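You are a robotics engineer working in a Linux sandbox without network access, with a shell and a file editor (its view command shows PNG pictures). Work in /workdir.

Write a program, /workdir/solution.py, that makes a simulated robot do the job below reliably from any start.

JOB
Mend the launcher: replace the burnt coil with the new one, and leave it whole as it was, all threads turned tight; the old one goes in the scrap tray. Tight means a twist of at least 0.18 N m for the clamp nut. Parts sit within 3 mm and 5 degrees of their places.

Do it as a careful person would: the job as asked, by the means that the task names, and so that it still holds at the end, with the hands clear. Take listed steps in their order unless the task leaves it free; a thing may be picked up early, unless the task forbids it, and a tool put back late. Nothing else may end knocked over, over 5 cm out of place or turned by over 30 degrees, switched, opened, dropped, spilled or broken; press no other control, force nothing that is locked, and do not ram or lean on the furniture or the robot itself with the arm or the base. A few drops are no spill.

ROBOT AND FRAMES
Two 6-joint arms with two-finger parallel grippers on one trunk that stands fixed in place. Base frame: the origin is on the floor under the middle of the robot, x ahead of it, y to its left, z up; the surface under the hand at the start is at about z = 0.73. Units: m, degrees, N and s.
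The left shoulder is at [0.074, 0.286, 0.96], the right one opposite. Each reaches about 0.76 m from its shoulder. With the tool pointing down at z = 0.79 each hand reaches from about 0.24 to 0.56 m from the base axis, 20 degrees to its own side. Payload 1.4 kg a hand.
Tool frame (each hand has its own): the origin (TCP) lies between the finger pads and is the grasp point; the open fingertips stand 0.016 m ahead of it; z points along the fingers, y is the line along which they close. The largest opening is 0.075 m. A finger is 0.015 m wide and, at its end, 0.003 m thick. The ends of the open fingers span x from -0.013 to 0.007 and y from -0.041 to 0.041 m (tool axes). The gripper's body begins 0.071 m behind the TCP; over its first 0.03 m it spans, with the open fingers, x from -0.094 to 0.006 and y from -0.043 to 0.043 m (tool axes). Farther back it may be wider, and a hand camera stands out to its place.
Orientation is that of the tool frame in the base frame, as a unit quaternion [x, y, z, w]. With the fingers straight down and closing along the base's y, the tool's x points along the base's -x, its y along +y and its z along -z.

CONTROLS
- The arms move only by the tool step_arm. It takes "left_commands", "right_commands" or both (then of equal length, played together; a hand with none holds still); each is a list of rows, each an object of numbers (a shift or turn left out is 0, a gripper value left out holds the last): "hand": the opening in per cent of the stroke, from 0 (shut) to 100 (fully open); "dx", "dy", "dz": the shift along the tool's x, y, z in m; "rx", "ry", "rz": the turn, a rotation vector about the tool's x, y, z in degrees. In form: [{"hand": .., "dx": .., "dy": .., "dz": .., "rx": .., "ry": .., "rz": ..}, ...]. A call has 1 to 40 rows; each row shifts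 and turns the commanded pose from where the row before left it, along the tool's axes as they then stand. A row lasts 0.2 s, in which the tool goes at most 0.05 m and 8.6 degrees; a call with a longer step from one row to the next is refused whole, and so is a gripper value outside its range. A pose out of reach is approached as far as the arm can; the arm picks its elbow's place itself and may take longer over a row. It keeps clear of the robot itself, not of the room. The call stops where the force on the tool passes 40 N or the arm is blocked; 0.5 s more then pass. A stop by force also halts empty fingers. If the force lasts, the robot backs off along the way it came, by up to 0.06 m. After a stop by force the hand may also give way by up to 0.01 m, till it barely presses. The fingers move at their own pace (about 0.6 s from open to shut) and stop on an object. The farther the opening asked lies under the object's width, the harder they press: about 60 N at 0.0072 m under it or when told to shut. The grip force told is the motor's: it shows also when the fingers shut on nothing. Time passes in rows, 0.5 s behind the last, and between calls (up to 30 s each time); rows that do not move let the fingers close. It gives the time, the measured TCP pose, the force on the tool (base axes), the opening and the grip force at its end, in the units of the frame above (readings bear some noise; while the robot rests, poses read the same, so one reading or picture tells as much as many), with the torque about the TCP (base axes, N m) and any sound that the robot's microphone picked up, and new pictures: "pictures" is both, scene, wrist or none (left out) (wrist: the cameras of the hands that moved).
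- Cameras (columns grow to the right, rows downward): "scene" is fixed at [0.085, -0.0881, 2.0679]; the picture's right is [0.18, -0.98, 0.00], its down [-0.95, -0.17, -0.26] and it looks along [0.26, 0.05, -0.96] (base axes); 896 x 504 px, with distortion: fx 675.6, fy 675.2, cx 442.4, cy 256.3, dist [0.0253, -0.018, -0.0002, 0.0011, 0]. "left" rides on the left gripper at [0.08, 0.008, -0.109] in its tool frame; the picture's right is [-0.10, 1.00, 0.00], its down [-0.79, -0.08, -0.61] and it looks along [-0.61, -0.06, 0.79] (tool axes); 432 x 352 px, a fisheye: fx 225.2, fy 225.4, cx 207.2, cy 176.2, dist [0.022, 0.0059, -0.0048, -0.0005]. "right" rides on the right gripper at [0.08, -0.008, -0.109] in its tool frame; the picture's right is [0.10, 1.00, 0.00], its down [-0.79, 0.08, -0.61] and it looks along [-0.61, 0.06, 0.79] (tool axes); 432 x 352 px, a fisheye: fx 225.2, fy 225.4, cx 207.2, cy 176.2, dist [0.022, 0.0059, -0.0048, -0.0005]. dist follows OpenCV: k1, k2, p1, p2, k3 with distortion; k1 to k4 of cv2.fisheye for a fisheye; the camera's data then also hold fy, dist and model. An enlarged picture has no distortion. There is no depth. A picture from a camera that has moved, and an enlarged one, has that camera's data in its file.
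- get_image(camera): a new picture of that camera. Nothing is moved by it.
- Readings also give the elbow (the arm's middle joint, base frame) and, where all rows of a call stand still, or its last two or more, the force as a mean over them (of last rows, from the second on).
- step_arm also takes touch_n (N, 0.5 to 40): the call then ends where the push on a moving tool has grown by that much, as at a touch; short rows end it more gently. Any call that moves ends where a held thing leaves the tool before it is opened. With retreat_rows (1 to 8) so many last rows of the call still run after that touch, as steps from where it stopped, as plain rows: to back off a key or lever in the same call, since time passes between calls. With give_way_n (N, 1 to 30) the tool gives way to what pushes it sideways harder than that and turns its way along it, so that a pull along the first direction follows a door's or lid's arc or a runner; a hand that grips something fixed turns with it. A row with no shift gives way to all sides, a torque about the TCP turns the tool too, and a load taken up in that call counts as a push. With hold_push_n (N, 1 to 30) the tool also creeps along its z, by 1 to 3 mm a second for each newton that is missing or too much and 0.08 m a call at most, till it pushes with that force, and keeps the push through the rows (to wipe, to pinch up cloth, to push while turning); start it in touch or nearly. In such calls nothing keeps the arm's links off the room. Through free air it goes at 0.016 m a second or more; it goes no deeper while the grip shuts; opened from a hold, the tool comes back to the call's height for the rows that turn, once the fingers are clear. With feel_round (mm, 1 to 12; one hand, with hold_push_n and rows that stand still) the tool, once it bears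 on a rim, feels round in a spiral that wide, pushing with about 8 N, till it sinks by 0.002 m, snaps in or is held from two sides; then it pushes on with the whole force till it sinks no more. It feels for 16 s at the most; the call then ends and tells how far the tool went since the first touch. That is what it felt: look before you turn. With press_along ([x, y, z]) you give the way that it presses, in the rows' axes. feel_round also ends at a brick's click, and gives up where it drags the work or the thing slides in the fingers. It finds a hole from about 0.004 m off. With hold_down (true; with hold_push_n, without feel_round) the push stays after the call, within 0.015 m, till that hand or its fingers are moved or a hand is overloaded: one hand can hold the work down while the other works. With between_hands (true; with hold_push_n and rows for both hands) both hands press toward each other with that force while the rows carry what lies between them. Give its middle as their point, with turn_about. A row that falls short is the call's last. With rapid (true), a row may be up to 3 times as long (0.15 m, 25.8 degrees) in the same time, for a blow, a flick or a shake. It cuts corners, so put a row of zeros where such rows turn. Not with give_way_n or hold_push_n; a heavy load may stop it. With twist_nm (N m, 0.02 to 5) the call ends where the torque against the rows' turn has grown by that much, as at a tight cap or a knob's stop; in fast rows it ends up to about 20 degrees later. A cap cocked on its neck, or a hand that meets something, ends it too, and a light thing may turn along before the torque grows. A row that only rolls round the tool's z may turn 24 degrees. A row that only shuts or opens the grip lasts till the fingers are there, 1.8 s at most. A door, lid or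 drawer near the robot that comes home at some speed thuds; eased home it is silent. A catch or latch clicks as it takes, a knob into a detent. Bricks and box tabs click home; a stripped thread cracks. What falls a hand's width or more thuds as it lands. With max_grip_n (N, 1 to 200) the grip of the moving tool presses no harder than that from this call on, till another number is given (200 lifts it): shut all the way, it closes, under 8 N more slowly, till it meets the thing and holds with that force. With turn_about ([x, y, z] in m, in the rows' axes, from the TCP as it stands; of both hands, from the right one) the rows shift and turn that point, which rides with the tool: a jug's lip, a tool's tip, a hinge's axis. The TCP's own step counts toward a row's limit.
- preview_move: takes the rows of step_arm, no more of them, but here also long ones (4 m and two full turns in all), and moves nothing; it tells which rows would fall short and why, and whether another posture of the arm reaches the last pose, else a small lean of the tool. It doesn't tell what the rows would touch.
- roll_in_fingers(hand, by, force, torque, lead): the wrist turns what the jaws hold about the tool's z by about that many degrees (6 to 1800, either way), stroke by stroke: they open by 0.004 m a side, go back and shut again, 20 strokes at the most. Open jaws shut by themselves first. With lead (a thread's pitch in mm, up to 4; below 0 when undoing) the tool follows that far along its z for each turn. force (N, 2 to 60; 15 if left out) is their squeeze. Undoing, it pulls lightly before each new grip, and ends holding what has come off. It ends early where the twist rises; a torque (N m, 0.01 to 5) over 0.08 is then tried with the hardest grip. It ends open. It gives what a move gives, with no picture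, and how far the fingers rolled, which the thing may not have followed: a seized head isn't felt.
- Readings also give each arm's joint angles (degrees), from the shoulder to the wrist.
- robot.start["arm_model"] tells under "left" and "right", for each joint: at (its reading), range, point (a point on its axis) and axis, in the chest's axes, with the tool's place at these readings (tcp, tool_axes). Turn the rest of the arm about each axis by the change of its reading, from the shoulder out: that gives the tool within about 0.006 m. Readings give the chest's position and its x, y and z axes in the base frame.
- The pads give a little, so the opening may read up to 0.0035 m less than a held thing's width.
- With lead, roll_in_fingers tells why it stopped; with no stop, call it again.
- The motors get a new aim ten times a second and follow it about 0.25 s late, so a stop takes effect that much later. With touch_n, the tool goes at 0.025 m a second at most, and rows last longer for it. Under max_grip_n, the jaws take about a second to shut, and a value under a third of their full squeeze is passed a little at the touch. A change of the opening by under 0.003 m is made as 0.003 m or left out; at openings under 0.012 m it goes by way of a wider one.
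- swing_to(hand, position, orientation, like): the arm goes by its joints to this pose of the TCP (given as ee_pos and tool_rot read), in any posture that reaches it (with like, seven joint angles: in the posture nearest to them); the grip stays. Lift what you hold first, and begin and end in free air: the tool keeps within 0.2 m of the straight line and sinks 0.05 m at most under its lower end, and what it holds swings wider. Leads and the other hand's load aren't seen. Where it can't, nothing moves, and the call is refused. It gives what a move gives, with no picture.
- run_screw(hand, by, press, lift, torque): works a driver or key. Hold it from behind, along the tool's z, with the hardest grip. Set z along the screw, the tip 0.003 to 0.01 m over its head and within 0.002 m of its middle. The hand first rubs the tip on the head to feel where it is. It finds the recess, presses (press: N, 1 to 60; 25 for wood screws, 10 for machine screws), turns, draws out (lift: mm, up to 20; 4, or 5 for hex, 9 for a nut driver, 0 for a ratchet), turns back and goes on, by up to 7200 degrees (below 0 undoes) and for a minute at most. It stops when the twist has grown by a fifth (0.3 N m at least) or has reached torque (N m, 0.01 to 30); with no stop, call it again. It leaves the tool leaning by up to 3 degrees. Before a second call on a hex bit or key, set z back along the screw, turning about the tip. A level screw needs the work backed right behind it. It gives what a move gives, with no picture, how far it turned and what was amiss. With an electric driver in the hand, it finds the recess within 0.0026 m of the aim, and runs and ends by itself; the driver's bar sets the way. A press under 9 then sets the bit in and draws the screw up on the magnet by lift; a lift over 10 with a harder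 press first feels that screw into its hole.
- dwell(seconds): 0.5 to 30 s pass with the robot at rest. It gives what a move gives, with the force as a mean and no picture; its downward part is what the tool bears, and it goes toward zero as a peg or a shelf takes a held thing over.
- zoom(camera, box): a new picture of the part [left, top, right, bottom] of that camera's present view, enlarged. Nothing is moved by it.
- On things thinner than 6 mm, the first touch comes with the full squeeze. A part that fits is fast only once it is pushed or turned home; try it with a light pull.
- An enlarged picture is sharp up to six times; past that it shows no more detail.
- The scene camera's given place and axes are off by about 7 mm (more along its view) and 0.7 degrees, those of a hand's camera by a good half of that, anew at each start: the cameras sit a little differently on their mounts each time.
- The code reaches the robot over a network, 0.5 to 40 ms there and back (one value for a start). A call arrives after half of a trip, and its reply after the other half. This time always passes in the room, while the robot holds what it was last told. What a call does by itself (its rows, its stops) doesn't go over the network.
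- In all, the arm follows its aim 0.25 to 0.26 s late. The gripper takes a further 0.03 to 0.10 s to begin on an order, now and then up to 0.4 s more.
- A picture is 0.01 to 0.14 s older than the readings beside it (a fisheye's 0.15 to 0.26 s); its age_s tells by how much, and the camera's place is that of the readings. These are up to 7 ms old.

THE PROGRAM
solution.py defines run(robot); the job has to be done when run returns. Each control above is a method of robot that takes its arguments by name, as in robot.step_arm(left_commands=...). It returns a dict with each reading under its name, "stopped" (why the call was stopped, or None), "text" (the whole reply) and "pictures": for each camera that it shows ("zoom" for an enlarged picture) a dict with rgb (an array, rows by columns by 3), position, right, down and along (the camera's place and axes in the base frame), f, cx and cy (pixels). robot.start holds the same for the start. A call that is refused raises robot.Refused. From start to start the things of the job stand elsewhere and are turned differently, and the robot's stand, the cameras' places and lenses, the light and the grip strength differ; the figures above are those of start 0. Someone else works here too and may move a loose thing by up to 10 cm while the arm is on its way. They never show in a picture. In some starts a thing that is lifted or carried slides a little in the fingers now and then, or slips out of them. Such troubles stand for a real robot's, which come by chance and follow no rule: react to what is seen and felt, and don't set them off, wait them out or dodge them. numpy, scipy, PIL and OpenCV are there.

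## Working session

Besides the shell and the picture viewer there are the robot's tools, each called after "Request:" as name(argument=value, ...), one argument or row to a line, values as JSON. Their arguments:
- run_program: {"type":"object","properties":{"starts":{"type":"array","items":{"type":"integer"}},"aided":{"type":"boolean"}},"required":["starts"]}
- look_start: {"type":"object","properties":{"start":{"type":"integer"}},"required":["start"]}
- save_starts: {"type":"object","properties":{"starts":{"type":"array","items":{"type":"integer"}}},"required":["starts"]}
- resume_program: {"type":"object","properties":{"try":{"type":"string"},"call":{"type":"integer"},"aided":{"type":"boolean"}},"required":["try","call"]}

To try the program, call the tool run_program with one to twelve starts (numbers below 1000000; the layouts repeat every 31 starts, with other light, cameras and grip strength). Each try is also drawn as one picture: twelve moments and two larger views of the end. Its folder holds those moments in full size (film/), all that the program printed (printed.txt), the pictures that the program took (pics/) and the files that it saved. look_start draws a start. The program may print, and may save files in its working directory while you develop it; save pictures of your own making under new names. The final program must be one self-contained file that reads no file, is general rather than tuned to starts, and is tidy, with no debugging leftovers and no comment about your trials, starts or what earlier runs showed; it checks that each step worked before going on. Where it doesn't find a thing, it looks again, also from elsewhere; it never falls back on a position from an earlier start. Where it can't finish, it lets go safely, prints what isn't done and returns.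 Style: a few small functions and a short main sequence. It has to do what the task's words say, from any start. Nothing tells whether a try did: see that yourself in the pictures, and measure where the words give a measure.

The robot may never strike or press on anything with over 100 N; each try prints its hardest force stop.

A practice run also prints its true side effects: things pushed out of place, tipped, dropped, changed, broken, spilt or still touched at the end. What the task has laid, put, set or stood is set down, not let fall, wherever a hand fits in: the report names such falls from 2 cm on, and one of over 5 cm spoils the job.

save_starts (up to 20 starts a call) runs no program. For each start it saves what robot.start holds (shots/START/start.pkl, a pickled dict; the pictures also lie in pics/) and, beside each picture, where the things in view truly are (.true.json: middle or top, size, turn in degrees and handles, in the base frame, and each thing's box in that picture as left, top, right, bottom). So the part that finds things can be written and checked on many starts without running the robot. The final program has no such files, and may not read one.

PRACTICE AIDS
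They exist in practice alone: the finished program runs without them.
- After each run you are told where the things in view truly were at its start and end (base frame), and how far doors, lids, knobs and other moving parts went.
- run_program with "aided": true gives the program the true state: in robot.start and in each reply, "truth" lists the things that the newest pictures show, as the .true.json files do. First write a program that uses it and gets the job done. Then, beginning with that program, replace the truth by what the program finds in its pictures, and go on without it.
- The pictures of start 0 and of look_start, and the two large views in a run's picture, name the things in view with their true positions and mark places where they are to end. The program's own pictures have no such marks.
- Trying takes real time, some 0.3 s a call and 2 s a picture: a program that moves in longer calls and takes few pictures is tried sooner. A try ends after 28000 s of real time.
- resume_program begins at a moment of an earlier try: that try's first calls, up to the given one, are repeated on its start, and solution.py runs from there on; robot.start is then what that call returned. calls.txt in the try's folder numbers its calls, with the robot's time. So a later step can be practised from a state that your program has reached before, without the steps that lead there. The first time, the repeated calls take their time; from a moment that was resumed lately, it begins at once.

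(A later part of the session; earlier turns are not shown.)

```bash
cd /workdir && ls && wc -l src/*.py my/*.py
```

```text
my
old
pics
runs
shots
solution.py
src
start0
  444 src/a_vision.py
   88 src/b_models.py
  202 src/c_arm.py
  168 src/d_bench.py
  302 src/e_handling.py
   89 src/f_job.py
   34 my/ba.py
   23 my/ba_coil.py
   30 my/ba_fing.py
   26 my/ba_nut.py
   62 my/dbg.py
   20 my/dev.py
   43 my/exp1.py
   58 my/exp2.py
   44 my/exp3.py
   28 my/exp4.py
   13 my/exp5.py
   11 my/fing.py
   29 my/head1.py
   25 my/kin.py
   12 my/lay.py
   28 my/ld.py
   53 my/lib0.py
   12 my/m.py
   27 my/model0.py
    1 my/none.py
 1872 total
```

```bash
cd /workdir && cat src/a_vision.py
```

```text
"""Mend the ball launcher: swap its burnt coil for the new one and clamp it tight again.

Things are found by fitting their shapes to the hand cameras' pictures. The launcher also serves as
the landmark from which each arm learns the error of its own readings.
"""
import contextlib
import copy
import functools
import itertools
from collections import namedtuple

import cv2
import numpy as np
from scipy.linalg import block_diag
from scipy.spatial import ConvexHull
from scipy.spatial.transform import Rotation

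MM = 0.001
DEG = np.pi / 180
UP = np.array([0.0, 0.0, 1.0])
TABLE = 0.732


class Setback(Exception):
    """A step did not work out and is worth another try."""


class Stuck(Exception):
    """The job cannot be finished."""


# ---------------------------------------------------------------- poses (4 x 4 matrices)

def pose(place=(0, 0, 0), axes=None):
    out = np.eye(4)
    out[:3, 3] = place
    if axes is not None:
        out[:3, :3] = axes
    return out


def turn(axis, degrees):
    return pose(axes=Rotation.from_euler(axis, degrees, degrees=True).as_matrix())


def rise(height):
    return pose((0, 0, height))


def inv(frame):
    return pose(-frame[:3, :3].T @ frame[:3, 3], frame[:3, :3].T)


def apply(frame, points):
    return np.asarray(points) @ frame[:3, :3].T + frame[:3, 3]


def unit(vectors):
    return vectors / (np.linalg.norm(vectors, axis=-1, keepdims=True) + 1e-12)


def to_twist(frame):
    return np.r_[frame[:3, 3], Rotation.from_matrix(frame[:3, :3]).as_rotvec()]


def from_twist(twist):
    return pose(twist[:3], Rotation.from_rotvec(twist[3:]).as_matrix())


def difference(to, start):
    """Shift and rotation vector from one pose to another, in base axes."""
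    return np.r_[to[:3, 3] - start[:3, 3], Rotation.from_matrix(to[:3, :3] @ start[:3, :3].T).as_rotvec()]


def displaced(start, change):
    return pose(start[:3, 3] + change[:3], Rotation.from_rotvec(change[3:]).as_matrix() @ start[:3, :3])


def apart(a, b):
    """Distance, and angle in degrees, between two poses."""
    return np.linalg.norm(difference(a, b).reshape(2, 3), axis=1) / (1, DEG)


def heading(frame):
    """Turn about the vertical, in degrees, of a frame whose y is about level."""
    return np.degrees(np.arctan2(-frame[0, 1], frame[1, 1]))


def wrap(degrees):
    return (degrees + 180) % 360 - 180


def on_table(place, degrees=0.0):
    return pose((place[0], place[1], TABLE)) @ turn("z", degrees)


# ---------------------------------------------------------------- shapes

# Typical look of each surface: log brightness against the mat, log red/green, log blue/green.
PAINT = {
    "mat": (0.0, -0.2, 0.22), "wood": (0.3, 0.2, -0.27), "grey": (0.1, -0.04, 0.0),
    "steel": (0.25, -0.02, 0.02), "yellow": (0.05, 0.15, -0.76), "orange": (-0.15, 0.54, -0.46),
    "black": (-0.8, 0.0, 0.02), "hole": (-2.0, 0.0, 0.02), "brass": (0.1, 0.35, -0.7),
    "white": (0.4, 0.0, 0.0), "copper": (-0.4, 0.51, -0.47), "ring": (-0.6, 0.1, -0.25),
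    "soot": (-1.0, 0.22, -0.16), "char": (-1.5, 0.08, -0.05), "red": (-0.3, 1.0, -0.06),
}
BACKDROPS = np.array([PAINT[name] for name in ("mat", "wood", "grey")])
FAR = 9.0


class Solid:
    """A convex piece of a thing, given by its corners in mm."""

    def __init__(self, corners, paint, traced=True):
        self.corners = np.asarray(corners, float) * MM
        self.paint = np.array(PAINT[paint])
        self.traced = traced
        hull = ConvexHull(self.corners)
        _, first = np.unique(hull.equations.round(5), axis=0, return_index=True)
        self.planes = hull.equations[first]
        ends, faces = [], []
        for i, neighbours in enumerate(hull.neighbors):
            for k, j in enumerate(neighbours):
                if i < j and hull.equations[i, :3] @ hull.equations[j, :3] < 0.9999:
                    ends.append(np.delete(hull.simplices[i], k))
                    faces.append(hull.equations[[i, j]])
        self.ends, self.faces = np.array(ends), np.array(faces)
        self.sharp = np.sum(self.faces[:, 0, :3] * self.faces[:, 1, :3], axis=1) < 0.6

    def edges_seen_from(self, eye):
        front = (self.faces[..., :3] @ eye + self.faces[..., 3] > 0).sum(axis=1)
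        return self.corners[self.ends[(front == 1) | ((front == 2) & self.sharp)]]


def box(xs, ys, zs, bevel=0.0):
    corners = np.array(list(itertools.product(xs, ys, zs)), float)
    if not bevel:
        return corners
    inward = np.sign(corners.mean(axis=0) - corners) * bevel
    return np.vstack([corners + inward * (1 - axis) for axis in np.eye(3)])


def drum(radius, zs, x=0.0, sides=24):
    angles = np.arange(sides) * 2 * np.pi / sides
    return np.array([(x + radius * np.cos(a), radius * np.sin(a), z) for z in zs for a in angles])


class Place(namedtuple("Place", "support offset depth", defaults=[0.0])):
    """A pose on a support (a thing, an arm, or None for the room); a part is guided for `depth` on its way in."""

    @property
    def pose(self):
        return self.support.pose @ self.offset if self.support else self.offset


class Thing:
    """A rigid thing: its solids and the place where it is believed to be.

    `likes` are the turns that leave it looking the same, `rests` the ways it can lie on a table
    (the proper one first) and `holds` the ways to grip it (the best one first).
    """

    def __init__(self, name, solids, colour=None, likes=(), rests=(np.eye(4),), holds=(), creased=True):
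        self.name, self.solids, self.colour, self.creased = name, solids, colour, creased
        self.likes, self.holds, self.round, self.place = likes, holds, len(likes) > 8, None
        self.planes = np.vstack([s.planes for s in solids])
        self.starts = np.cumsum([0] + [len(s.planes) for s in solids[:-1]])
        edges = np.vstack([s.corners[s.ends] for s in solids])
        points = np.vstack([np.linspace(a, b, int(np.linalg.norm(b - a) / (6 * MM)) + 2) for a, b in edges])
        self.points = points[np.unique((points / (2 * MM)).round(), axis=0, return_index=True)[1]]
        self.middle = (edges.min(axis=(0, 1)) + edges.max(axis=(0, 1))) / 2
        self.radius = np.linalg.norm(self.points - self.middle, axis=1).max()
        self.rests = [rise(max(-apply(rest, edges)[..., 2].min(), 0)) @ rest for rest in rests]

    def at(self, where):
        ghost = copy.copy(self)
        ghost.place = Place(None, where)
        return ghost

    def is_on(self, support):
        return self.place is not None and self.place.support is support

    @property
    def pose(self):
        return self.place.pose

    @property
    def centre(self):
        return apply(self.pose, self.middle)

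    def fits(self, where, wanted, distance, degrees):
        """Whether two poses of this thing are the same to within these bounds."""
        if self.round:
            angle = np.degrees(np.arccos(np.clip(where[:3, 2] @ wanted[:3, 2], -1, 1)))
        else:
            angle = min(apart(where @ like, wanted)[1] for like in self.likes)
        return apart(where, wanted)[0] < distance and angle < degrees

    def squared(self, where):
        """The same pose, but a round thing that is tipped over is spun till its y is level."""
        tipped = self.round and abs(where[2, 2]) < 0.97
        return where @ turn("z", np.degrees(np.arctan2(where[2, 1], where[2, 0]))) if tipped else where

    def lying_at(self, spot):
        """Poses in which the thing may lie there on the table, no two of them alike."""
        poses = []
        for rest in self.rests:
            for degrees in range(0, 360, 15):
                if degrees and self.fits(turn("z", degrees) @ rest, rest, MM, 1):
                    break
                poses.append(on_table(spot, degrees) @ rest)
        return poses

    def gap(self, points):
        """Least distance of these points from the thing; below zero where one is inside it."""
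        local = apply(inv(self.pose), points)
        local = local[np.linalg.norm(local - self.middle, axis=1) < self.radius + 30 * MM]
        heights = local @ self.planes[:, :3].T + self.planes[:, 3]
        return np.maximum.reduceat(heights, self.starts, axis=1).min(initial=30 * MM)


# ---------------------------------------------------------------- fitting shapes to pictures

class View:
    """An undistorted picture with the pose of its camera."""

    def __init__(self, rgb, focal, centre, where):
        self.rgb, self.f, self.centre, self.pose = rgb.astype(np.float32), focal, np.array(centre), where
        self.size = np.array(rgb.shape[1::-1])
        red, green, blue = cv2.split(np.log(cv2.GaussianBlur(self.rgb, (0, 0), 0.8) + 10))
        self.look = cv2.merge([0.35 * red + 0.5 * green + 0.15 * blue, red - green, blue - green])

    def shrunk(self, times):
        rgb = cv2.resize(self.rgb, None, fx=1 / times, fy=1 / times, interpolation=cv2.INTER_AREA)
        return View(rgb, self.f / times, (self.centre + 0.5) / times - 0.5, self.pose)

    def project(self, points):
        local = apply(inv(self.pose), points)
        return self.centre + self.f * local[..., :2] / np.maximum(local[..., 2:], 5 * MM)

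    def rays(self, pixels):
        flat = (np.asarray(pixels, float) - self.centre) / self.f
        return np.concatenate([flat, np.ones_like(flat[..., :1])], axis=-1) @ self.pose[:3, :3].T

    def shows(self, pixels, margin=3):
        return np.all((pixels >= margin) & (pixels < self.size - margin), axis=-1)


def sample(image, pixels):
    grid = pixels.reshape(len(pixels), -1, 2).astype(np.float32)
    values = cv2.remap(image, grid, None, cv2.INTER_LINEAR, borderMode=cv2.BORDER_REPLICATE)
    return values.reshape(pixels.shape[:-1] + (-1,))


def cast(view, things, pixels):
    """Depth, paint and surface normal of what the model shows at these pixels."""
    rays = view.rays(pixels)
    depth, paint, normal = np.full(len(rays), FAR), np.zeros((len(rays), 3)), np.zeros((len(rays), 3))
    for thing in things:
        normals = thing.planes[:, :3] @ thing.pose[:3, :3].T
        gaps = normals @ (view.pose[:3, 3] - thing.pose[:3, 3]) + thing.planes[:, 3]
        slopes = normals @ rays.T + 1e-12
        reach = -gaps[:, None] / slopes
        enter, leave = np.where(slopes < 0, reach, 0), np.where(slopes > 0, reach, FAR)
        for solid, first in zip(thing.solids, thing.starts):
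            rows = slice(first, first + len(solid.planes))
            near = enter[rows].max(axis=0)
            hit = (near > 0) & (near < leave[rows].min(axis=0)) & (near < depth)
            depth[hit], paint[hit] = near[hit], solid.paint
            normal[hit] = normals[rows][enter[rows][:, hit].argmax(axis=0)]
    return depth, paint, normal


def edge_points(view, thing):
    """Evenly spread points on the thing's edges that face the camera, and their normals in the picture."""
    eye, spacing = view.pose[:3, 3], view.size[0] / 108
    edges = apply(thing.pose, np.vstack([s.edges_seen_from(apply(inv(thing.pose), eye))
                                         for s in thing.solids if s.traced]))
    ends = np.clip(view.project(edges), -view.size, 2 * view.size)
    run = np.r_[0, np.cumsum(np.linalg.norm(ends[:, 1] - ends[:, 0], axis=1))]
    along = np.interp(np.arange(spacing / 2, run[-1], spacing), run, np.arange(len(run)))
    start, stop = edges[along.astype(int)].transpose(1, 0, 2)
    points = start + (stop - start) * (along % 1)[:, None]
    across = unit(view.project(points + unit(stop - start) * 0.1 * MM) - view.project(points))[:, ::-1] * (1, -1)
    inside = view.shows(view.project(points)) & ((points - eye) @ view.pose[:3, 2] > 20 * MM)
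    return points[inside], across[inside]


def outline(view, thing, others):
    """The edge points that should show, their normals, and the change of look across for each backdrop."""
    points, across = edge_points(view, thing)
    probes = view.project(points) + np.array([-3.0, -0.3, 0.3, 3.0])[:, None, None] * across
    depth, paint, normal = (a.reshape((4, len(points)) + a.shape[1:])
                            for a in cast(view, [thing] + others, probes.reshape(-1, 2)))
    sides = np.where(depth[1:3, :, None, None] < FAR, paint[1:3, :, None], BACKDROPS)
    change = unit((sides[1] - sides[0]) * (0.5, 1, 1)) * [[1], [0.85], [0.85]]
    visible = depth[1:3].min(axis=0) > apply(inv(view.pose), points)[:, 2] * (1 - 4 / view.f) - 1.5 * MM
    plain = np.all((paint[0] == paint[1]) & (paint[2] == paint[3]), axis=1)
    before, bend, after = np.sum(normal[:-1] * normal[1:], axis=2)
    crease = (bend < 0.7) & (np.minimum(before, after) > 0.9) & thing.creased
    keep = visible & plain & (change.any(axis=(1, 2)) | crease)
    return points[keep], across[keep], change[keep]


def edge_score(view, pixels, across, change):
    """How well the picture shows the expected edges (rows) at the given pixels (columns), 0 to 1."""
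    step = sample(view.look, pixels + 1.5 * across[:, None]) - sample(view.look, pixels - 1.5 * across[:, None])
    step = step * (0.5, 1, 1)
    size = np.linalg.norm(step, axis=-1) + 1e-6
    match = np.maximum((change @ step.transpose(0, 2, 1)).max(axis=1), 0)
    score = np.where(change.any(axis=(1, 2))[:, None], match ** 2 / size, 0.5 * size)
    return score / (score + 0.15)


def find_edges(view, pixels, across, change, reach):
    """Offset in pixels from each model point to its edge in the picture, and a weight."""
    offsets = np.arange(-reach - 0.5, reach + 0.6, 0.5)
    line = pixels[:, None] + offsets[:, None] * across[:, None]
    score = strength = edge_score(view, line, across, change)
    if reach <= 3:
        side = across[:, None, ::-1] * (1, -1)
        step = sum(sample(view.rgb, line + k * side + 0.75 * across[:, None])
                   - sample(view.rgb, line + k * side - 0.75 * across[:, None]) for k in (-1, 0, 1))
        strength = np.linalg.norm(step, axis=-1)
    before, here, after = strength[:, :-2], strength[:, 1:-1], strength[:, 2:]
    merit = (here >= before) * (here > after) * score[:, 1:-1]
    best = (merit * np.sqrt(here) * np.exp(-0.5 * (offsets[1:-1] / reach) ** 2)).argmax(axis=1)
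    at = np.arange(len(best)), best
    shift = 0.25 * (after[at] - before[at]) / np.maximum(2 * here[at] - before[at] - after[at], 1e-6)
    return offsets[1:-1][best] + np.clip(shift, -0.25, 0.25), np.clip((merit[at] - 0.12) / 0.3, 0, 1)


def edge_slopes(view, points, across, frame):
    """How far the edge points move along their normals, in pixels, per unit of twist in the frame."""
    local, pixels = apply(inv(frame), points), view.project(points)
    return np.stack([np.sum((view.project(apply(frame @ from_twist(d), local)) - pixels) * across, axis=1) / 1e-5
                     for d in np.eye(6) * 1e-5], axis=-1)


def slide(view, thing, others, reach):
    """Shift the thing across the line of sight, by up to `reach`, to where it scores best: (score, pose)."""
    points, across, change = outline(view, thing, others)
    if len(points) < 20:
        return 0.0, thing.pose
    scale = apply(inv(view.pose), points)[:, 2].mean() / view.f
    most = int(np.clip(reach / scale / 1.5, 1, 16))
    steps = 1.5 * np.arange(-most, most + 1)
    shifts = np.stack(np.meshgrid(steps, steps), axis=-1).reshape(-1, 2)
    some = slice(None, None, len(points) // 100 + 1)
    score = edge_score(view, view.project(points)[some, None] + shifts, across[some], change[some]).mean(axis=0)
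    score *= 1 - 0.05 * np.sum(shifts ** 2, axis=1) / steps[-1] ** 2
    return score.max(), pose(view.pose[:3, :2] @ shifts[score.argmax()] * scale) @ thing.pose


Fit = namedtuple("Fit", "pose share info")


def fit(view, thing, others, carried, spread, stages):
    """Move the thing, and those it carries, till its edges meet the picture's.

    `spread` is the expected error in mm and degrees, `stages` the search widths in pixels. Gives the
    pose, the share of the edges that were found, and the information matrix in the thing's frame.
    """
    prior = np.diag(1 / np.repeat(np.multiply(spread, (MM, DEG)), 3) ** 2)
    if thing.round:
        prior[5, 5] = 1e12
    where, info, share = thing.pose, prior, 0.0
    for reaches in stages:
        riders = [t.at(where @ t.place.offset) for t in carried]
        points, across, change = outline(view, thing.at(where), others + riders)
        if len(points) < 20:
            return Fit(where, 0.0, prior)
        local = apply(inv(where), points)
        for reach in reaches:
            points, twist, step = apply(where, local), to_twist(inv(thing.pose) @ where), np.zeros(6)
            slope = edge_slopes(view, points, across, where)
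            miss, weight = find_edges(view, view.project(points), across, change, reach)
            for scale in (reach, reach / 2, reach / 4, reach / 4):
                trust = weight / (1 + ((miss - slope @ step) / scale) ** 2) ** 2 / max(reach / 2, 1) ** 2
                info = prior + slope.T @ (slope * trust[:, None])
                step = np.linalg.solve(info, slope.T @ (trust * miss) - prior @ twist)
            where = where @ from_twist(step)
            share = np.sum((weight > 0.1) & (np.abs(miss - slope @ step) < 1.0)) / (len(points) + 10)
    return Fit(where, share, info)


def recognise(view, thing, guesses, others, reach, carried=(), spread=(10, 5)):
    """The best fit that starts from one of the guessed poses, which may be off by up to `reach`."""
    coarse = view.shrunk(3)
    starts = sorted((slide(coarse, thing.at(guess), others, reach) for guess in guesses), key=lambda s: -s[0])
    best = Fit(guesses[0], 0.0, None)
    for _, where in starts[:3] + [(0, guesses[0])]:
        for picture, stages in ((coarse, [[6, 5, 4], [4, 3, 2]]), (view, [[6, 5, 4], [3, 2.5, 2], [2, 2]])):
            found = fit(picture, thing.at(where), others, carried, spread, stages)
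            where = found.pose
        best = max(best, found, key=lambda f: f.share)
        if best.share > 0.75:
            break
    return best


# ---------------------------------------------------------------- the table seen from above

CELL = 3 * MM
GRID = np.stack(np.meshgrid(np.arange(0.15, 0.78, CELL), np.arange(-0.6, 0.55, CELL), indexing="ij"), axis=-1)
COLOURS = {
    "mat": lambda light, red, blue: blue - red > 0.2,
    "yellow": lambda light, red, blue: (blue < -0.35) & (red < -0.42 * blue),
    "red": lambda light, red, blue: (red > 0.4) & (abs(blue) < 0.28 * red),
    "orange": lambda light, red, blue: (red > 0.38) & (abs(blue + 0.85 * red) < 0.4 * red),
    "dark": lambda light, red, blue: (light < -0.25) & (blue - red < 0.15) & (red < 0.35),
}


def coloured(look, colour):
    return COLOURS[colour](*np.moveaxis(look, -1, 0))


def from_above(view, height, screens):
    """The look of each cell of the table at that height, and which cells show past the screening things."""
    points = np.dstack([GRID, np.full(GRID.shape[:2], TABLE + height)])
    pixels = view.project(points)
    probes = np.stack(np.meshgrid(*(np.arange(0, n + 4, 4) for n in view.size)), axis=-1)
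    screened = (cast(view, screens, probes.reshape(-1, 2))[0] < FAR).reshape(probes.shape[:2])
    screened = sample(cv2.dilate(screened.astype(np.float32), np.ones((3, 3))), pixels / 4)[..., 0] > 0.5
    seen = view.shows(pixels) & ~screened & (apply(inv(view.pose), points)[..., 2] > 20 * MM)
    mat = coloured(view.look, "mat")
    return sample(view.look, pixels) - (np.median(view.look[mat | ~mat.any(), 0]), 0, 0), seen


def likely_spots(view, thing, screens):
    """Patches of the thing's colour and size on the table, those on or by the mat first."""
    look, seen = from_above(view, min(apply(thing.rests[0], thing.middle)[2], 25 * MM), screens)
    patches = np.dstack([coloured(look, thing.colour) & seen, coloured(look, "mat") & seen]).astype(np.float32)
    inner, outer = (cv2.GaussianBlur(patches, (0, 0), k * thing.radius / CELL) for k in (0.4, 1.2))
    merit = (inner[..., 0] - outer[..., 0]) * (0.15 + outer[..., 1])
    for _ in range(4):
        if merit.max() < 0.01:
            return
        spot = GRID.reshape(-1, 2)[merit.argmax()]
        for _ in range(4):
            near = np.linalg.norm(GRID - spot, axis=-1) < 1.2 * thing.radius
            spot, merit[near] = np.average(GRID[near], axis=0, weights=patches[near, 0] + 1e-6), 0
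        yield spot
```

```bash
cd /workdir && cat src/b_models.py src/c_arm.py
```

```text
# ---------------------------------------------------------------- the things (sizes in mm)

Hold = namedtuple("Hold", "tool width")  # the tool's pose in the part's frame, and the width gripped
HALF_TURN = [np.eye(4), turn("z", 180)]
LEANS = (25, 15, 33, 5, 40, -5)
STUD = 46 * MM
PITCH = 1 * MM
THREAD = 6.2 * MM
NUT_HOME = 71.6 * MM
TIGHT = 0.38


def grip_at(frame, lean):
    """Tool pose whose pads close along the frame's y on its origin, the wrist leaning back to -x."""
    return frame @ turn("y", 180 - lean) @ rise(-9 * MM)


def holds_at(frame, width, leans=LEANS):
    return [Hold(grip_at(frame, lean), width * MM) for lean in leans]


def make_launcher():
    """Its origin is on the table under the coil's seat; the rails run along y, the posts stand on x."""
    solids = [Solid(box((-62, 62), (-110, 110), (3, 7), 0.5), "steel"),
              Solid(box((-24.5, 24.5), (-23.5, 23.5), (7, 10)), "yellow", traced=False)]
    rail = (16, 7), (16, 33), (8, 33), (4.5, 26.5), (4.5, 7)
    for s in (-1, 1):
        ys = (26 * s, 108 * s)
        solids += [Solid([(t * x, y, z) for y in ys for x, z in rail], "yellow") for t in (-1, 1)]
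        solids += [Solid(box((-4.5, 4.5), ys, (7, 26.5)), "yellow"),
                   Solid(box((-27, 27), (23.5 * s, 26 * s), (7, 20)), "yellow"),
                   Solid(box((24.5 * s, 27 * s), (-26, 26), (7, 20)), "yellow"),
                   Solid(drum(7, (7, 56.6), 46 * s, sides=12), "steel", traced=False),
                   Solid(drum(3, (56.6, 72), 46 * s, sides=12), "steel", traced=False)]
    return Thing("launcher", solids, "yellow", HALF_TURN)


def make_bridge():
    solids = [Solid(box((-58, 58), (-11, 11), (-13, -7), 0.45), "orange"),
              Solid(box((-8, 8), (-23, 23), (-13, 13), 0.9), "orange")]
    return Thing("clamp bridge", solids, "orange", HALF_TURN, [np.eye(4)], holds_at(rise(3 * MM), 46))


def make_nut():
    knob = np.vstack([drum(13.6, [-3.6]), drum(14, (-2.3, 7.9)), drum(13.17, [9])])
    solids = [Solid(knob, "black"), Solid(drum(8.5, (-9, -3.6)), "brass"),
              Solid(drum(3.35, (-9.02, 9.02), sides=16), "hole")]
    return Thing("clamp nut", solids, "dark", [turn("z", a) for a in range(0, 360, 15)],
                 [turn("y", a) for a in (0, 90, 180)], holds_at(rise(2.8 * MM), 27))


def make_coil(name, flange, wire, colour):
    """Its bore runs along y."""
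    solids = [Solid(box((-23, 23), (18 * s, 22 * s), (-23, 23), 0.85), flange) for s in (-1, 1)]
    solids += [Solid(drum(20, (-18, 18))[:, [0, 2, 1]], wire), Solid(drum(12, (-22.1, 22.1))[:, [0, 2, 1]], "ring")]
    return Thing(name, solids, colour, [turn("y", a) @ half for a in range(0, 360, 90) for half in HALF_TURN],
                 [np.eye(4), turn("x", 90)], holds_at(rise(14 * MM), 44))


def make_tray():
    def ring(x, y, cut):
        quarter = np.array([(x, y - cut), (x - 0.3 * cut, y - 0.3 * cut), (x - cut, y)])
        half = np.vstack([quarter, quarter[::-1] * (-1, 1)])
        return np.vstack([half, -half])

    outer, inner = ring(60, 50, 7), ring(57, 47, 4)
    walls = [Solid([(*rim[k], z) for rim in (outer, inner) for k in (i - 1, i) for z in (1, 28)], "red")
             for i in range(len(outer))]
    floor = Solid([(*corner, z) for corner in inner for z in (0, 4)], "red", traced=False)
    return Thing("scrap tray", walls + [floor], "red", HALF_TURN, creased=False)


@functools.lru_cache(maxsize=None)
def make_hand(opening):
    """The gripper in the tool frame; a finger's sections are (z, least x, most x, inner y, outer y)."""
    sections = [(16, -5.9, 6.5, 0, 2.9), (-10.9, -29.2, 6.7, 0.75, 7.5), (-36, -51.3, 6.6, 2.45, 18),
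                (-50, -85, 8, 0, 27), (-75, -90, 8, 0, 27)]
    fingers = [Solid([(x, s * (opening / 2 + y), z) for z, *span in pair for x in span[:2] for y in span[2:]],
                     "black", traced=i < 2) for s in (-1, 1) for i, pair in enumerate(zip(sections, sections[1:]))]
    return Thing("hand", fingers + [Solid(box((-94, 8), (-60, 60), (-130, -58)), "black", traced=False),
                                    Solid(box((60, 110), (-26, 26), (-140, -92)), "black", traced=False)])


def make_platform():
    """The robot's own table, on which its arms stand, in the base frame."""
    return Thing("platform", [Solid(box((-100, 165), (-450, 450), (800, 890)), "black")]).at(np.eye(4))


# ---------------------------------------------------------------- the arms

JOINTS = [0, 1, 3, 4, 5, 6]
STROKE = 75 * MM
JOINT_OFFSET = np.array([1, 2, 2, 2, 1, 1])  # how far each joint's reading may be off, in degrees
JOINT_SAG = np.array([0.2, 0.6, 0.6, 0.6, 0.5, 0.4])
JOINT_PLAY = np.array([0.1, 0.05, 0.05, 0.1, 0.1, 0.15])
SAG_SPAN = np.radians([120, 60, 80, 80, 80, 150])
State = namedtuple("State", "joints travel sightings jacobian fixed creep")


class Arm:
    """One arm. Poses are true ones: what its camera has seen teaches it the error of its readings."""

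    def __init__(self, robot, side):
        self.robot, self.side = robot, side
        model = robot.start["arm_model"][side]
        chest = pose(robot.start["chest position"], np.transpose(robot.start["chest axes"]))
        self.home = np.radians(model["at"])[JOINTS]
        self.limits = np.radians(model["range"])[JOINTS]
        self.pivots = apply(chest, model["point"])[JOINTS]
        self.axes = unit(np.array(model["axis"])[JOINTS] @ chest[:3, :3].T)
        self.flange = chest @ pose(model["tcp"], np.transpose(model["tool_axes"]))
        self.joints, self.travel = self.home, 0.0
        self.lessons, self.weights, self.sightings = [], [], 0
        self.take_in(robot.start)
        self.aim, self.at_rest, self.calibrated = self.read, True, False
        self.lens = robot.start["pictures"][side]
        axes = Rotation.from_matrix(np.transpose([self.lens[key] for key in ("right", "down", "along")]))
        self.mount = inv(self.read) @ pose(self.lens["position"], axes.as_matrix())

    def take_in(self, reply):
        place, rotation, self.force, self.moment, self.opening, angles = (
            np.array(reply[f"{self.side}_{key}"])
            for key in ("ee_pos", "tool_rot", "contact_force", "moment", "gripper_width", "joint angles"))
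        joints = np.radians(angles)[JOINTS]
        self.joints, self.travel = joints, self.travel + np.abs(joints - self.joints).sum()
        self.read = pose(place, Rotation.from_quat(rotation).as_matrix())
        self.pose = displaced(self.read, self.error(joints))

    # Kinematics

    def forward(self, joints):
        """Tool pose and Jacobian at these joint angles."""
        chain, lines = np.eye(4), []
        swings = Rotation.from_rotvec(self.axes * (joints - self.home)[:, None]).as_matrix()
        for pivot, axis, swing in zip(self.pivots, self.axes, swings):
            lines.append((apply(chain, pivot), chain[:3, :3] @ axis))
            chain = chain @ pose(pivot - swing @ pivot, swing)
        tool = chain @ self.flange
        pivots, axes = np.transpose(lines, (1, 0, 2))
        return tool, np.hstack([np.cross(axes, tool[:3, 3] - pivots), axes]).T

    def solve(self, tool):
        """Joint angles for a true tool pose, and whether they reach it."""
        goal, joints = displaced(tool, difference(self.read, self.pose)), np.radians([0, 40, 90, 30, 90, 0])
        for _ in range(15):
            now, jacobian = self.forward(joints)
            miss = difference(goal, now)
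            if np.abs(miss).max() < 0.5 * MM:
                return joints, True
            step = np.linalg.solve(jacobian.T @ jacobian + 1e-4 * np.eye(6), jacobian.T @ miss)
            joints = np.clip(joints + step / max(1, np.abs(step).max() / 0.6), *self.limits.T)
        return joints, False

    def reaches(self, tool, margin=1.0):
        """Whether the arm gets there with its elbow bent and its joints clear of their stops."""
        joints, reached = self.solve(tool)
        bent = joints[2] > (20 + 16 * margin) * DEG
        return reached and bent and np.abs(self.limits.T - joints).min() > (1 + 5 * margin) * DEG

    def bearing(self, place):
        x, y = place[:2] - self.pivots[0, :2]
        return np.degrees(np.arctan2(y, x))

    # The error of the readings, as a Gaussian process over postures

    def state(self, joints):
        """How errors of the joints, the base and the camera's mount show at the tool in this posture."""
        tool, jacobian = self.forward(joints)
        yaw = np.r_[np.cross(UP, tool[:3, 3] - GRID.mean(axis=(0, 1)) @ np.eye(2, 3)), UP]
        level = np.column_stack([np.eye(6)[0] * MM, np.eye(6)[1] * MM, yaw * 0.15 * DEG])
        fixed = np.column_stack([12 * level, np.eye(6)[2] * 8 * MM,
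                                 np.kron(np.diag([1.5 * MM, 0.5 * DEG]), tool[:3, :3])])
        return State(joints, self.travel + np.abs(joints - self.joints).sum(), self.sightings,
                     jacobian * DEG, fixed, 0.25 * level)

    @staticmethod
    def covariance(a, b):
        """Covariance of the errors in two states: fixed offsets, sag, play and the landmark's creep."""
        alike = np.exp(-0.5 * np.sum(((a.joints - b.joints) / SAG_SPAN) ** 2))
        recent = np.exp(-abs(a.travel - b.travel) / (40 * DEG))
        variance = JOINT_OFFSET ** 2 + JOINT_SAG ** 2 * alike + JOINT_PLAY ** 2 * recent
        return ((a.jacobian * variance) @ b.jacobian.T + a.fixed @ b.fixed.T
                + min(a.sightings, b.sightings) * a.creep @ b.creep.T)

    def learn(self, tool, noise):
        """Take in the true tool pose that the camera has just measured, with its covariance."""
        self.sightings += 1
        noise = noise + np.diag(np.repeat([0.1 * MM, 0.07 * DEG], 3) ** 2)
        self.lessons.append((self.state(self.joints), difference(tool, self.read), noise))
        if len(self.lessons) > 50:
            postures = np.array([lesson[0].joints for lesson in self.lessons])
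            gaps = np.abs(postures[:, None] - postures).sum(axis=2) + 99 * np.tri(len(postures))
            del self.lessons[gaps.min(axis=1).argmin()]
        states, errors, noises = zip(*self.lessons)
        joint = np.block([[self.covariance(a, b) for b in states] for a in states]) + block_diag(*noises)
        self.weights = np.linalg.solve(joint, np.concatenate(errors)).reshape(-1, 6)
        self.pose = displaced(self.read, self.error(self.joints))

    def error(self, joints):
        state = self.state(joints)
        return sum((self.covariance(state, lesson[0]) @ w for lesson, w in zip(self.lessons, self.weights)),
                   np.zeros(6))

    def reading_for(self, tool):
        """What the arm will read when the tool is truly there."""
        return displaced(tool, -self.error(self.solve(tool)[0]))

    # Motion

    def play(self, aims, opening=None, **options):
        """Set the fingers, then run through commanded poses, a row each. Tells whether the twist stopped it."""
        aims = aims if opening is None else [self.aim] + aims
        self.at_rest = False
        for first in range(0, len(aims), 40):
            rows = []
            for aim in aims[first:first + 40]:
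                step = to_twist(inv(self.aim) @ aim) / np.repeat([1, DEG], 3)
                rows.append(dict(zip(("dx", "dy", "dz", "rx", "ry", "rz"), step.round(8).tolist())))
                self.aim = aim
            if opening is not None:
                rows[0]["hand"] = float(np.clip(100 * opening / STROKE, 0, 100))
            reply = self.robot.step_arm(**{f"{self.side}_commands": rows}, **options)
            self.take_in(reply)
            if reply["stopped"]:
                self.aim = self.read
                if "twist_nm" in options:
                    return True
                raise Setback(f"the {self.side} arm was stopped: {reply['stopped']}")
        return False

    def move(self, *tools, pace=30 * MM, swing=8.0, **options):
        """Go in straight lines through true poses, at most `pace` and `swing` degrees a row."""
        aims = [self.aim]
        for tool in tools:
            start, end = aims[-1], self.reading_for(tool)
            rows = int(max(apart(end, start) / (pace, swing))) + 1
            aims += [displaced(start, difference(end, start) * (i + 1) / rows) for i in range(rows)]
        return self.play(aims[1:], **options)

    def settle(self, tool, within=0.7 * MM):
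        """Nudge the command till the soft, sticky joints have really brought the tool there."""
        goal = self.reading_for(tool)
        for _ in range(10):
            miss = difference(goal, self.read)
            if np.linalg.norm(miss[:3] * (1, 1, 0.6)) < within and np.linalg.norm(miss[3:]) < 0.7 * DEG:
                return
            self.play([displaced(self.aim, 0.75 * miss / max(1, *apart(goal, self.read) / (15 * MM, 6)))])

    def creep(self, distance, newtons, steer=0.0):
        """Go straight up or down in small steps, holding the line for `steer`. Tells whether a force ended it."""
        start, free, way = self.read, self.force[2], np.sign(distance)
        for _ in range(int(abs(distance) / (2 * MM)) + 6):
            step = 0.6 * difference(start, self.read) * (abs(self.read[2, 3] - start[2, 3]) < steer)
            step[2] = way * 2 * MM
            self.play([displaced(self.aim, step)])
            if way * (free - self.force[2]) > newtons:
                break
            if way * (self.read[2, 3] - start[2, 3]) > abs(distance):
                return False
        return True

    def grip(self, newtons):
        self.play([], opening=0, max_grip_n=newtons)

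    # Pictures

    def hand(self, opening=None):
        return make_hand(round(float(self.opening if opening is None else opening) / MM)).at(self.pose)

    def zoom(self, corners):
        if not self.at_rest:
            self.take_in(self.robot.dwell(seconds=0.5))
            self.at_rest = True
        picture = self.robot.zoom(camera=self.side, box=[int(c) for c in corners])["pictures"]["zoom"]
        return View(picture["rgb"], picture["f"], (picture["cx"], picture["cy"]), self.pose @ self.mount)

    def overview(self):
        return self.zoom(np.tile(self.lens["rgb"].shape[1::-1], 2) * (0.08, 0.03, 0.9, 0.6))

    def view(self, place, radius):
        """An enlarged picture of a ball of that radius, or None if the camera does not face it."""
        x, y, z = apply(inv(self.pose @ self.mount), place)
        lens, off_axis, size = self.lens, np.hypot(x, y) + 1e-9, np.array(self.lens["rgb"].shape[1::-1])
        middle = np.array([x, y]) * lens["f"] * np.arctan2(off_axis, z) / off_axis + (lens["cx"], lens["cy"])
        if np.any(np.abs(middle - size / 2) > size / 2 - 10) or off_axis > 1.6 * z:
            return None
        half = np.clip(lens["f"] * np.arctan(radius / np.hypot(off_axis, z)), 30, 150)
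        return self.zoom(np.r_[np.maximum(middle - half, 0), np.minimum(middle + half, size)])
```

```bash
cd /workdir && cat src/d_bench.py src/f_job.py
```

```text
# ---------------------------------------------------------------- the work place: moving about and looking

SURE = 0.55  # share of a thing's edges that must be found before a fit is believed
PARKING = {"right": (0.26, -0.42), "left": (0.26, 0.42)}
LOOKOUTS = [("right", 0.37, -0.06), ("left", 0.37, 0.17), ("right", 0.40, -0.30), ("right", 0.46, -0.14),
            ("left", 0.47, 0.20), ("right", 0.28, -0.12), ("left", 0.28, 0.12)]


def aloft(x, y):
    return grip_at(on_table((x, y)) @ rise(0.25 - 0.4 * max(x - 0.4, 0)), 10)


class Bench:
    """The two arms and what they know of the things before them."""

    def __init__(self, robot):
        self.arms = {side: Arm(robot, side) for side in ("right", "left")}
        self.arm = self.arms["left"]
        self.launcher, self.tray, self.bridge = make_launcher(), make_tray(), make_bridge()
        self.burnt = make_coil("burnt coil", "soot", "char", "dark")
        self.new = make_coil("new coil", "white", "copper", "orange")
        self.nuts = [make_nut(), make_nut()]
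        self.things = [self.launcher, self.tray, self.bridge, self.burnt, self.new, *self.nuts, make_platform()]
        self.coil_seat = Place(self.launcher, rise(33 * MM), 10 * MM)
        self.bridge_seat = Place(self.launcher, rise(69.6 * MM), 15.5 * MM)
        self.studs = [Place(self.launcher, pose((x, 0, NUT_HOME + THREAD)), 3.2 * MM) for x in (-STUD, STUD)]
        self.bare_mat = np.zeros(GRID.shape[:2], bool)

    @property
    def load(self):
        return next((t for t in self.things if t.is_on(self.arm)), None)

    def known(self, *but):
        return [t for t in self.things if t.place and t not in but]

    # Moving about

    def use(self, arm):
        """Work with this arm from now on; the other one goes out of the way."""
        if arm is not self.arm:
            self.park()
            self.arm = arm

    def park(self):
        self.travel(aloft(*PARKING[self.arm.side]))

    def clearance(self, points, *but, table=TABLE):
        return min([points[:, 2].min() - table] + [t.gap(points) for t in self.known(*but)])

    def travel(self, tool):
        """Go up, across and down to a pose, high enough to clear what is in the way."""
        arm, load, start = self.arm, self.load, self.arm.pose
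        body = np.vstack([arm.hand().points] + ([apply(load.place.offset, load.points)] if load else []))
        swing = wrap(heading(tool) - arm.bearing(tool[:3, 3])) - wrap(heading(start) - arm.bearing(tool[:3, 3]))
        change = difference(tool, displaced(start, np.eye(6)[5] * swing * DEG))
        distance = np.linalg.norm(change[:2])
        shares = np.linspace(0, 1, int(max(distance / (25 * MM), abs(swing) / 7)) + 2)
        path = np.array([displaced(displaced(start, s * change), np.eye(6)[5] * s * swing * DEG) for s in shares])
        height = TABLE + 0.11 if distance > 60 * MM and not load else path[:, 2, 3].min()
        while height < TABLE + 0.22:
            path[:, 2, 3] = np.maximum(path[:, 2, 3], height)
            if all(self.clearance(apply(p, body), load) > min(4 * MM + distance / 3, 14 * MM) for p in path):
                break
            height += 8 * MM
        arm.move(*path, tool)

    # Looking

    def calibrate(self):
        """Find where the camera really sits on the hand, from the outline of the open fingers."""
        arm = self.arm
        arm.play([], opening=STROKE)
        found = recognise(arm.view(arm.pose[:3, 3], 52 * MM), arm.hand(), [arm.pose], [], 12 * MM, spread=(5, 0.4))
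        if found.share > SURE:
            arm.mount, arm.calibrated = inv(found.pose) @ arm.pose @ arm.mount, True

    def take_bearings(self, found):
        """Let the arm learn its true pose from the launcher as seen, unless it is the launcher that has moved."""
        arm, launcher = self.arm, self.launcher
        facing = launcher.pose[:3, 0] if launcher.place else (1, 0, 0)
        seen = found.pose @ turn("z", 0 if found.pose[:3, 0] @ facing > 0 else 180)
        level = on_table(seen[:3, 3], heading(seen))
        if not launcher.place:
            level[:2, 3] += (arm.pose - level @ inv(seen) @ arm.pose)[:2, 3]
        if not launcher.place or (arm.lessons and any(apart(level, launcher.pose) > (12 * MM, 3.5))):
            launcher.place = Place(None, level)
        to_tool = np.eye(6)
        to_tool[:3, 3:] = np.cross(np.eye(3), arm.pose[:3, 3] - seen[:3, 3]).T
        to_tool = to_tool @ np.kron(np.eye(2), found.pose[:3, :3])
        arm.learn(launcher.pose @ inv(seen) @ arm.pose, 4 * to_tool @ np.linalg.inv(found.info) @ to_tool.T)

    def measure(self, thing, guesses=None, reach=15 * MM):
        """The thing's pose as the working hand sees it near one of the guesses, or None if it is not there."""
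        arm, guesses = self.arm, guesses or [thing.pose]
        view = arm.view(apply(guesses[0], thing.middle), 0.9 * thing.radius + reach)
        if view is None:
            return None
        riders = [t for t in self.things if t.is_on(thing)]
        found = recognise(view, thing, guesses, self.known(thing, *riders) + [arm.hand()], reach, riders)
        if found.share < SURE:
            return None
        if thing is self.launcher:
            self.take_bearings(found)
            return thing.pose
        return thing.squared(found.pose)

    def notice(self, thing, guesses=None, reach=15 * MM):
        """Measure a thing and note where it is. One that is still at its place on another thing stays on it."""
        seen = self.measure(thing, guesses, reach)
        if seen is not None and not (thing.place and thing.place.support and thing.fits(seen, thing.pose, 4 * MM, 6)):
            thing.place = Place(None, seen)
        return seen is not None

    def survey(self):
        """Take a wide picture, and note where it shows bare mat."""
        view = self.arm.overview()
        look, seen = from_above(view, 0, [self.arm.hand()] + self.known())
        self.bare_mat = np.where(seen, coloured(cv2.medianBlur(look.astype(np.float32), 3), "mat"), self.bare_mat)
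        return view

    def spot(self, thing):
        """Look for a thing from where the hand is: first where it was, then all around."""
        if thing.place and self.notice(thing, reach=(20 if self.arm.lessons else 50) * MM):
            return True
        screens = [t for t in self.known(thing) if not t.is_on(thing)] + [self.arm.hand()]
        return any(self.notice(thing, thing.lying_at(place), 10 * MM + thing.radius / 4)
                   for place in likely_spots(self.survey(), thing, screens))

    def find(self, thing):
        """Look for a thing from here, then from one lookout after another."""
        if self.arm.lessons and self.spot(thing):
            return
        for side, x, y in LOOKOUTS:
            if not self.load or side == self.arm.side:
                if self.look_out(side, x, y) and (thing is self.launcher or self.spot(thing)):
                    return
        raise Stuck(f"the {thing.name} is nowhere to be seen")

    def look_out(self, side, x, y):
        """Bring a hand over the table and let it take its bearings. Tells whether it has them."""
        self.use(self.arms[side])
        self.travel(aloft(x, y))
        if not self.arm.calibrated:
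            self.calibrate()
        if self.arm.calibrated:
            self.spot(self.launcher)
        return bool(self.arm.lessons)

    def engage(self, arm):
        """Change to an arm, and see that it has its bearings."""
        self.use(arm)
        if not (arm.lessons or any(self.look_out(*lookout) for lookout in LOOKOUTS if lookout[0] == arm.side)):
            raise Stuck(f"the {arm.side} hand does not see the launcher")

    def room(self, part):
        """For each cell of the table, how far the bare mat reaches around it."""
        bare = self.bare_mat.astype(np.uint8)
        for thing in self.known(part):
            cells = (apply(thing.pose, thing.points)[:, :2] - GRID[0, 0]) / CELL
            cv2.fillConvexPoly(bare, cv2.convexHull(cells[:, ::-1].round().astype(np.int32)), 0)
        return cv2.distanceTransform(bare, cv2.DIST_L2, 5) * CELL

    def free_spot(self, part, wish):
        """The spot with room for the part and the fingers that lies nearest to the wish."""
        lack = np.maximum(part.radius + 25 * MM - self.room(part), 0)
        return GRID.reshape(-1, 2)[(np.linalg.norm(GRID - wish[:2], axis=-1) + 20 * lack).argmin()]


# ---------------------------------------------------------------- the job

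def look_round(bench):
    bench.find(bench.launcher)
    bench.burnt.place, bench.bridge.place = bench.coil_seat, bench.bridge_seat
    for nut, stud in zip(bench.nuts, bench.studs):
        nut.place = Place(bench.launcher, rise(-THREAD) @ stud.offset)
    bench.find(bench.tray)
    bench.find(bench.new)


def set_aside(bench, part):
    release(bench, carry(bench, part, stops(bench, part, part.rests[:1])))


def take_off(bench, nut, stud):
    if nut.is_on(bench.launcher):
        unscrew(bench, nut, stud)
    set_aside(bench, nut)


def scrap(bench, part):
    tray = bench.tray
    floor = [inv(tray.pose) @ pose(tray.pose[:3, 3]) @ turn("z", degrees) @ pose((x, 0, 4 * MM))
             for x in (0, -10 * MM) for degrees in (20, 45, -10, -45, 80)]
    release(bench, carry(bench, part, [Place(tray, spot @ part.rests[0]) for spot in floor]))


def install(bench, part, seat):
    release(bench, carry(bench, part, [seat]))
    if not (bench.notice(part) and part.is_on(bench.launcher)):
        raise Setback(f"the {part.name} does not sit in its place")


def back_off(bench):
    """After a setback: note a part that has left the fingers, open empty fingers, and rise clear."""
    arm, load = bench.arm, bench.load
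    arm.play([arm.aim] * 3)
    if load and arm.opening < 10 * MM:
        load.place = Place(None, load.pose)
    arm.move(rise(25 * MM) @ arm.pose, pace=8 * MM, opening=None if bench.load else min(arm.opening + GAP, STROKE))


def persist(bench, step, *things):
    """Do a step, taking it up again from where things stand after each setback."""
    for _ in range(6):
        try:
            return step(bench, *things)
        except Setback as setback:
            print(f"Trying again: {setback}.")
            with contextlib.suppress(Setback):
                back_off(bench)
    raise Stuck("it failed six times")


def leave(bench):
    """Set down whatever is still held, and take the hand clear."""
    part = bench.load
    if part:
        with contextlib.suppress(Setback, Stuck):
            release(bench, carry(bench, part, stops(bench, part, part.rests)))
    with contextlib.suppress(Setback):
        bench.park()


def run(robot):
    bench = Bench(robot)
    near, far = zip(bench.nuts, bench.studs)
    steps = [("find the launcher, the tray and the new coil", look_round),
             ("take off the near clamp nut", take_off, *near),
             ("take off the far clamp nut", take_off, *far),
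             ("take off the clamp bridge", set_aside, bench.bridge),
             ("put the burnt coil in the scrap tray", scrap, bench.burnt),
             ("seat the new coil", install, bench.new, bench.coil_seat),
             ("put the clamp bridge back", install, bench.bridge, bench.bridge_seat),
             ("screw on the far clamp nut", run_down, *far),
             ("screw on the near clamp nut", run_down, *near),
             ("tighten the near clamp nut", tighten, *near),
             ("tighten the far clamp nut", tighten, *far)]
    try:
        while steps:
            persist(bench, *steps[0][1:])
            del steps[0]
        print("The launcher is mended.")
    except (Stuck, robot.Refused) as reason:
        print(f"Stopped: {reason}. Not done: {'; '.join(step[0] for step in steps)}.")
    leave(bench)
```

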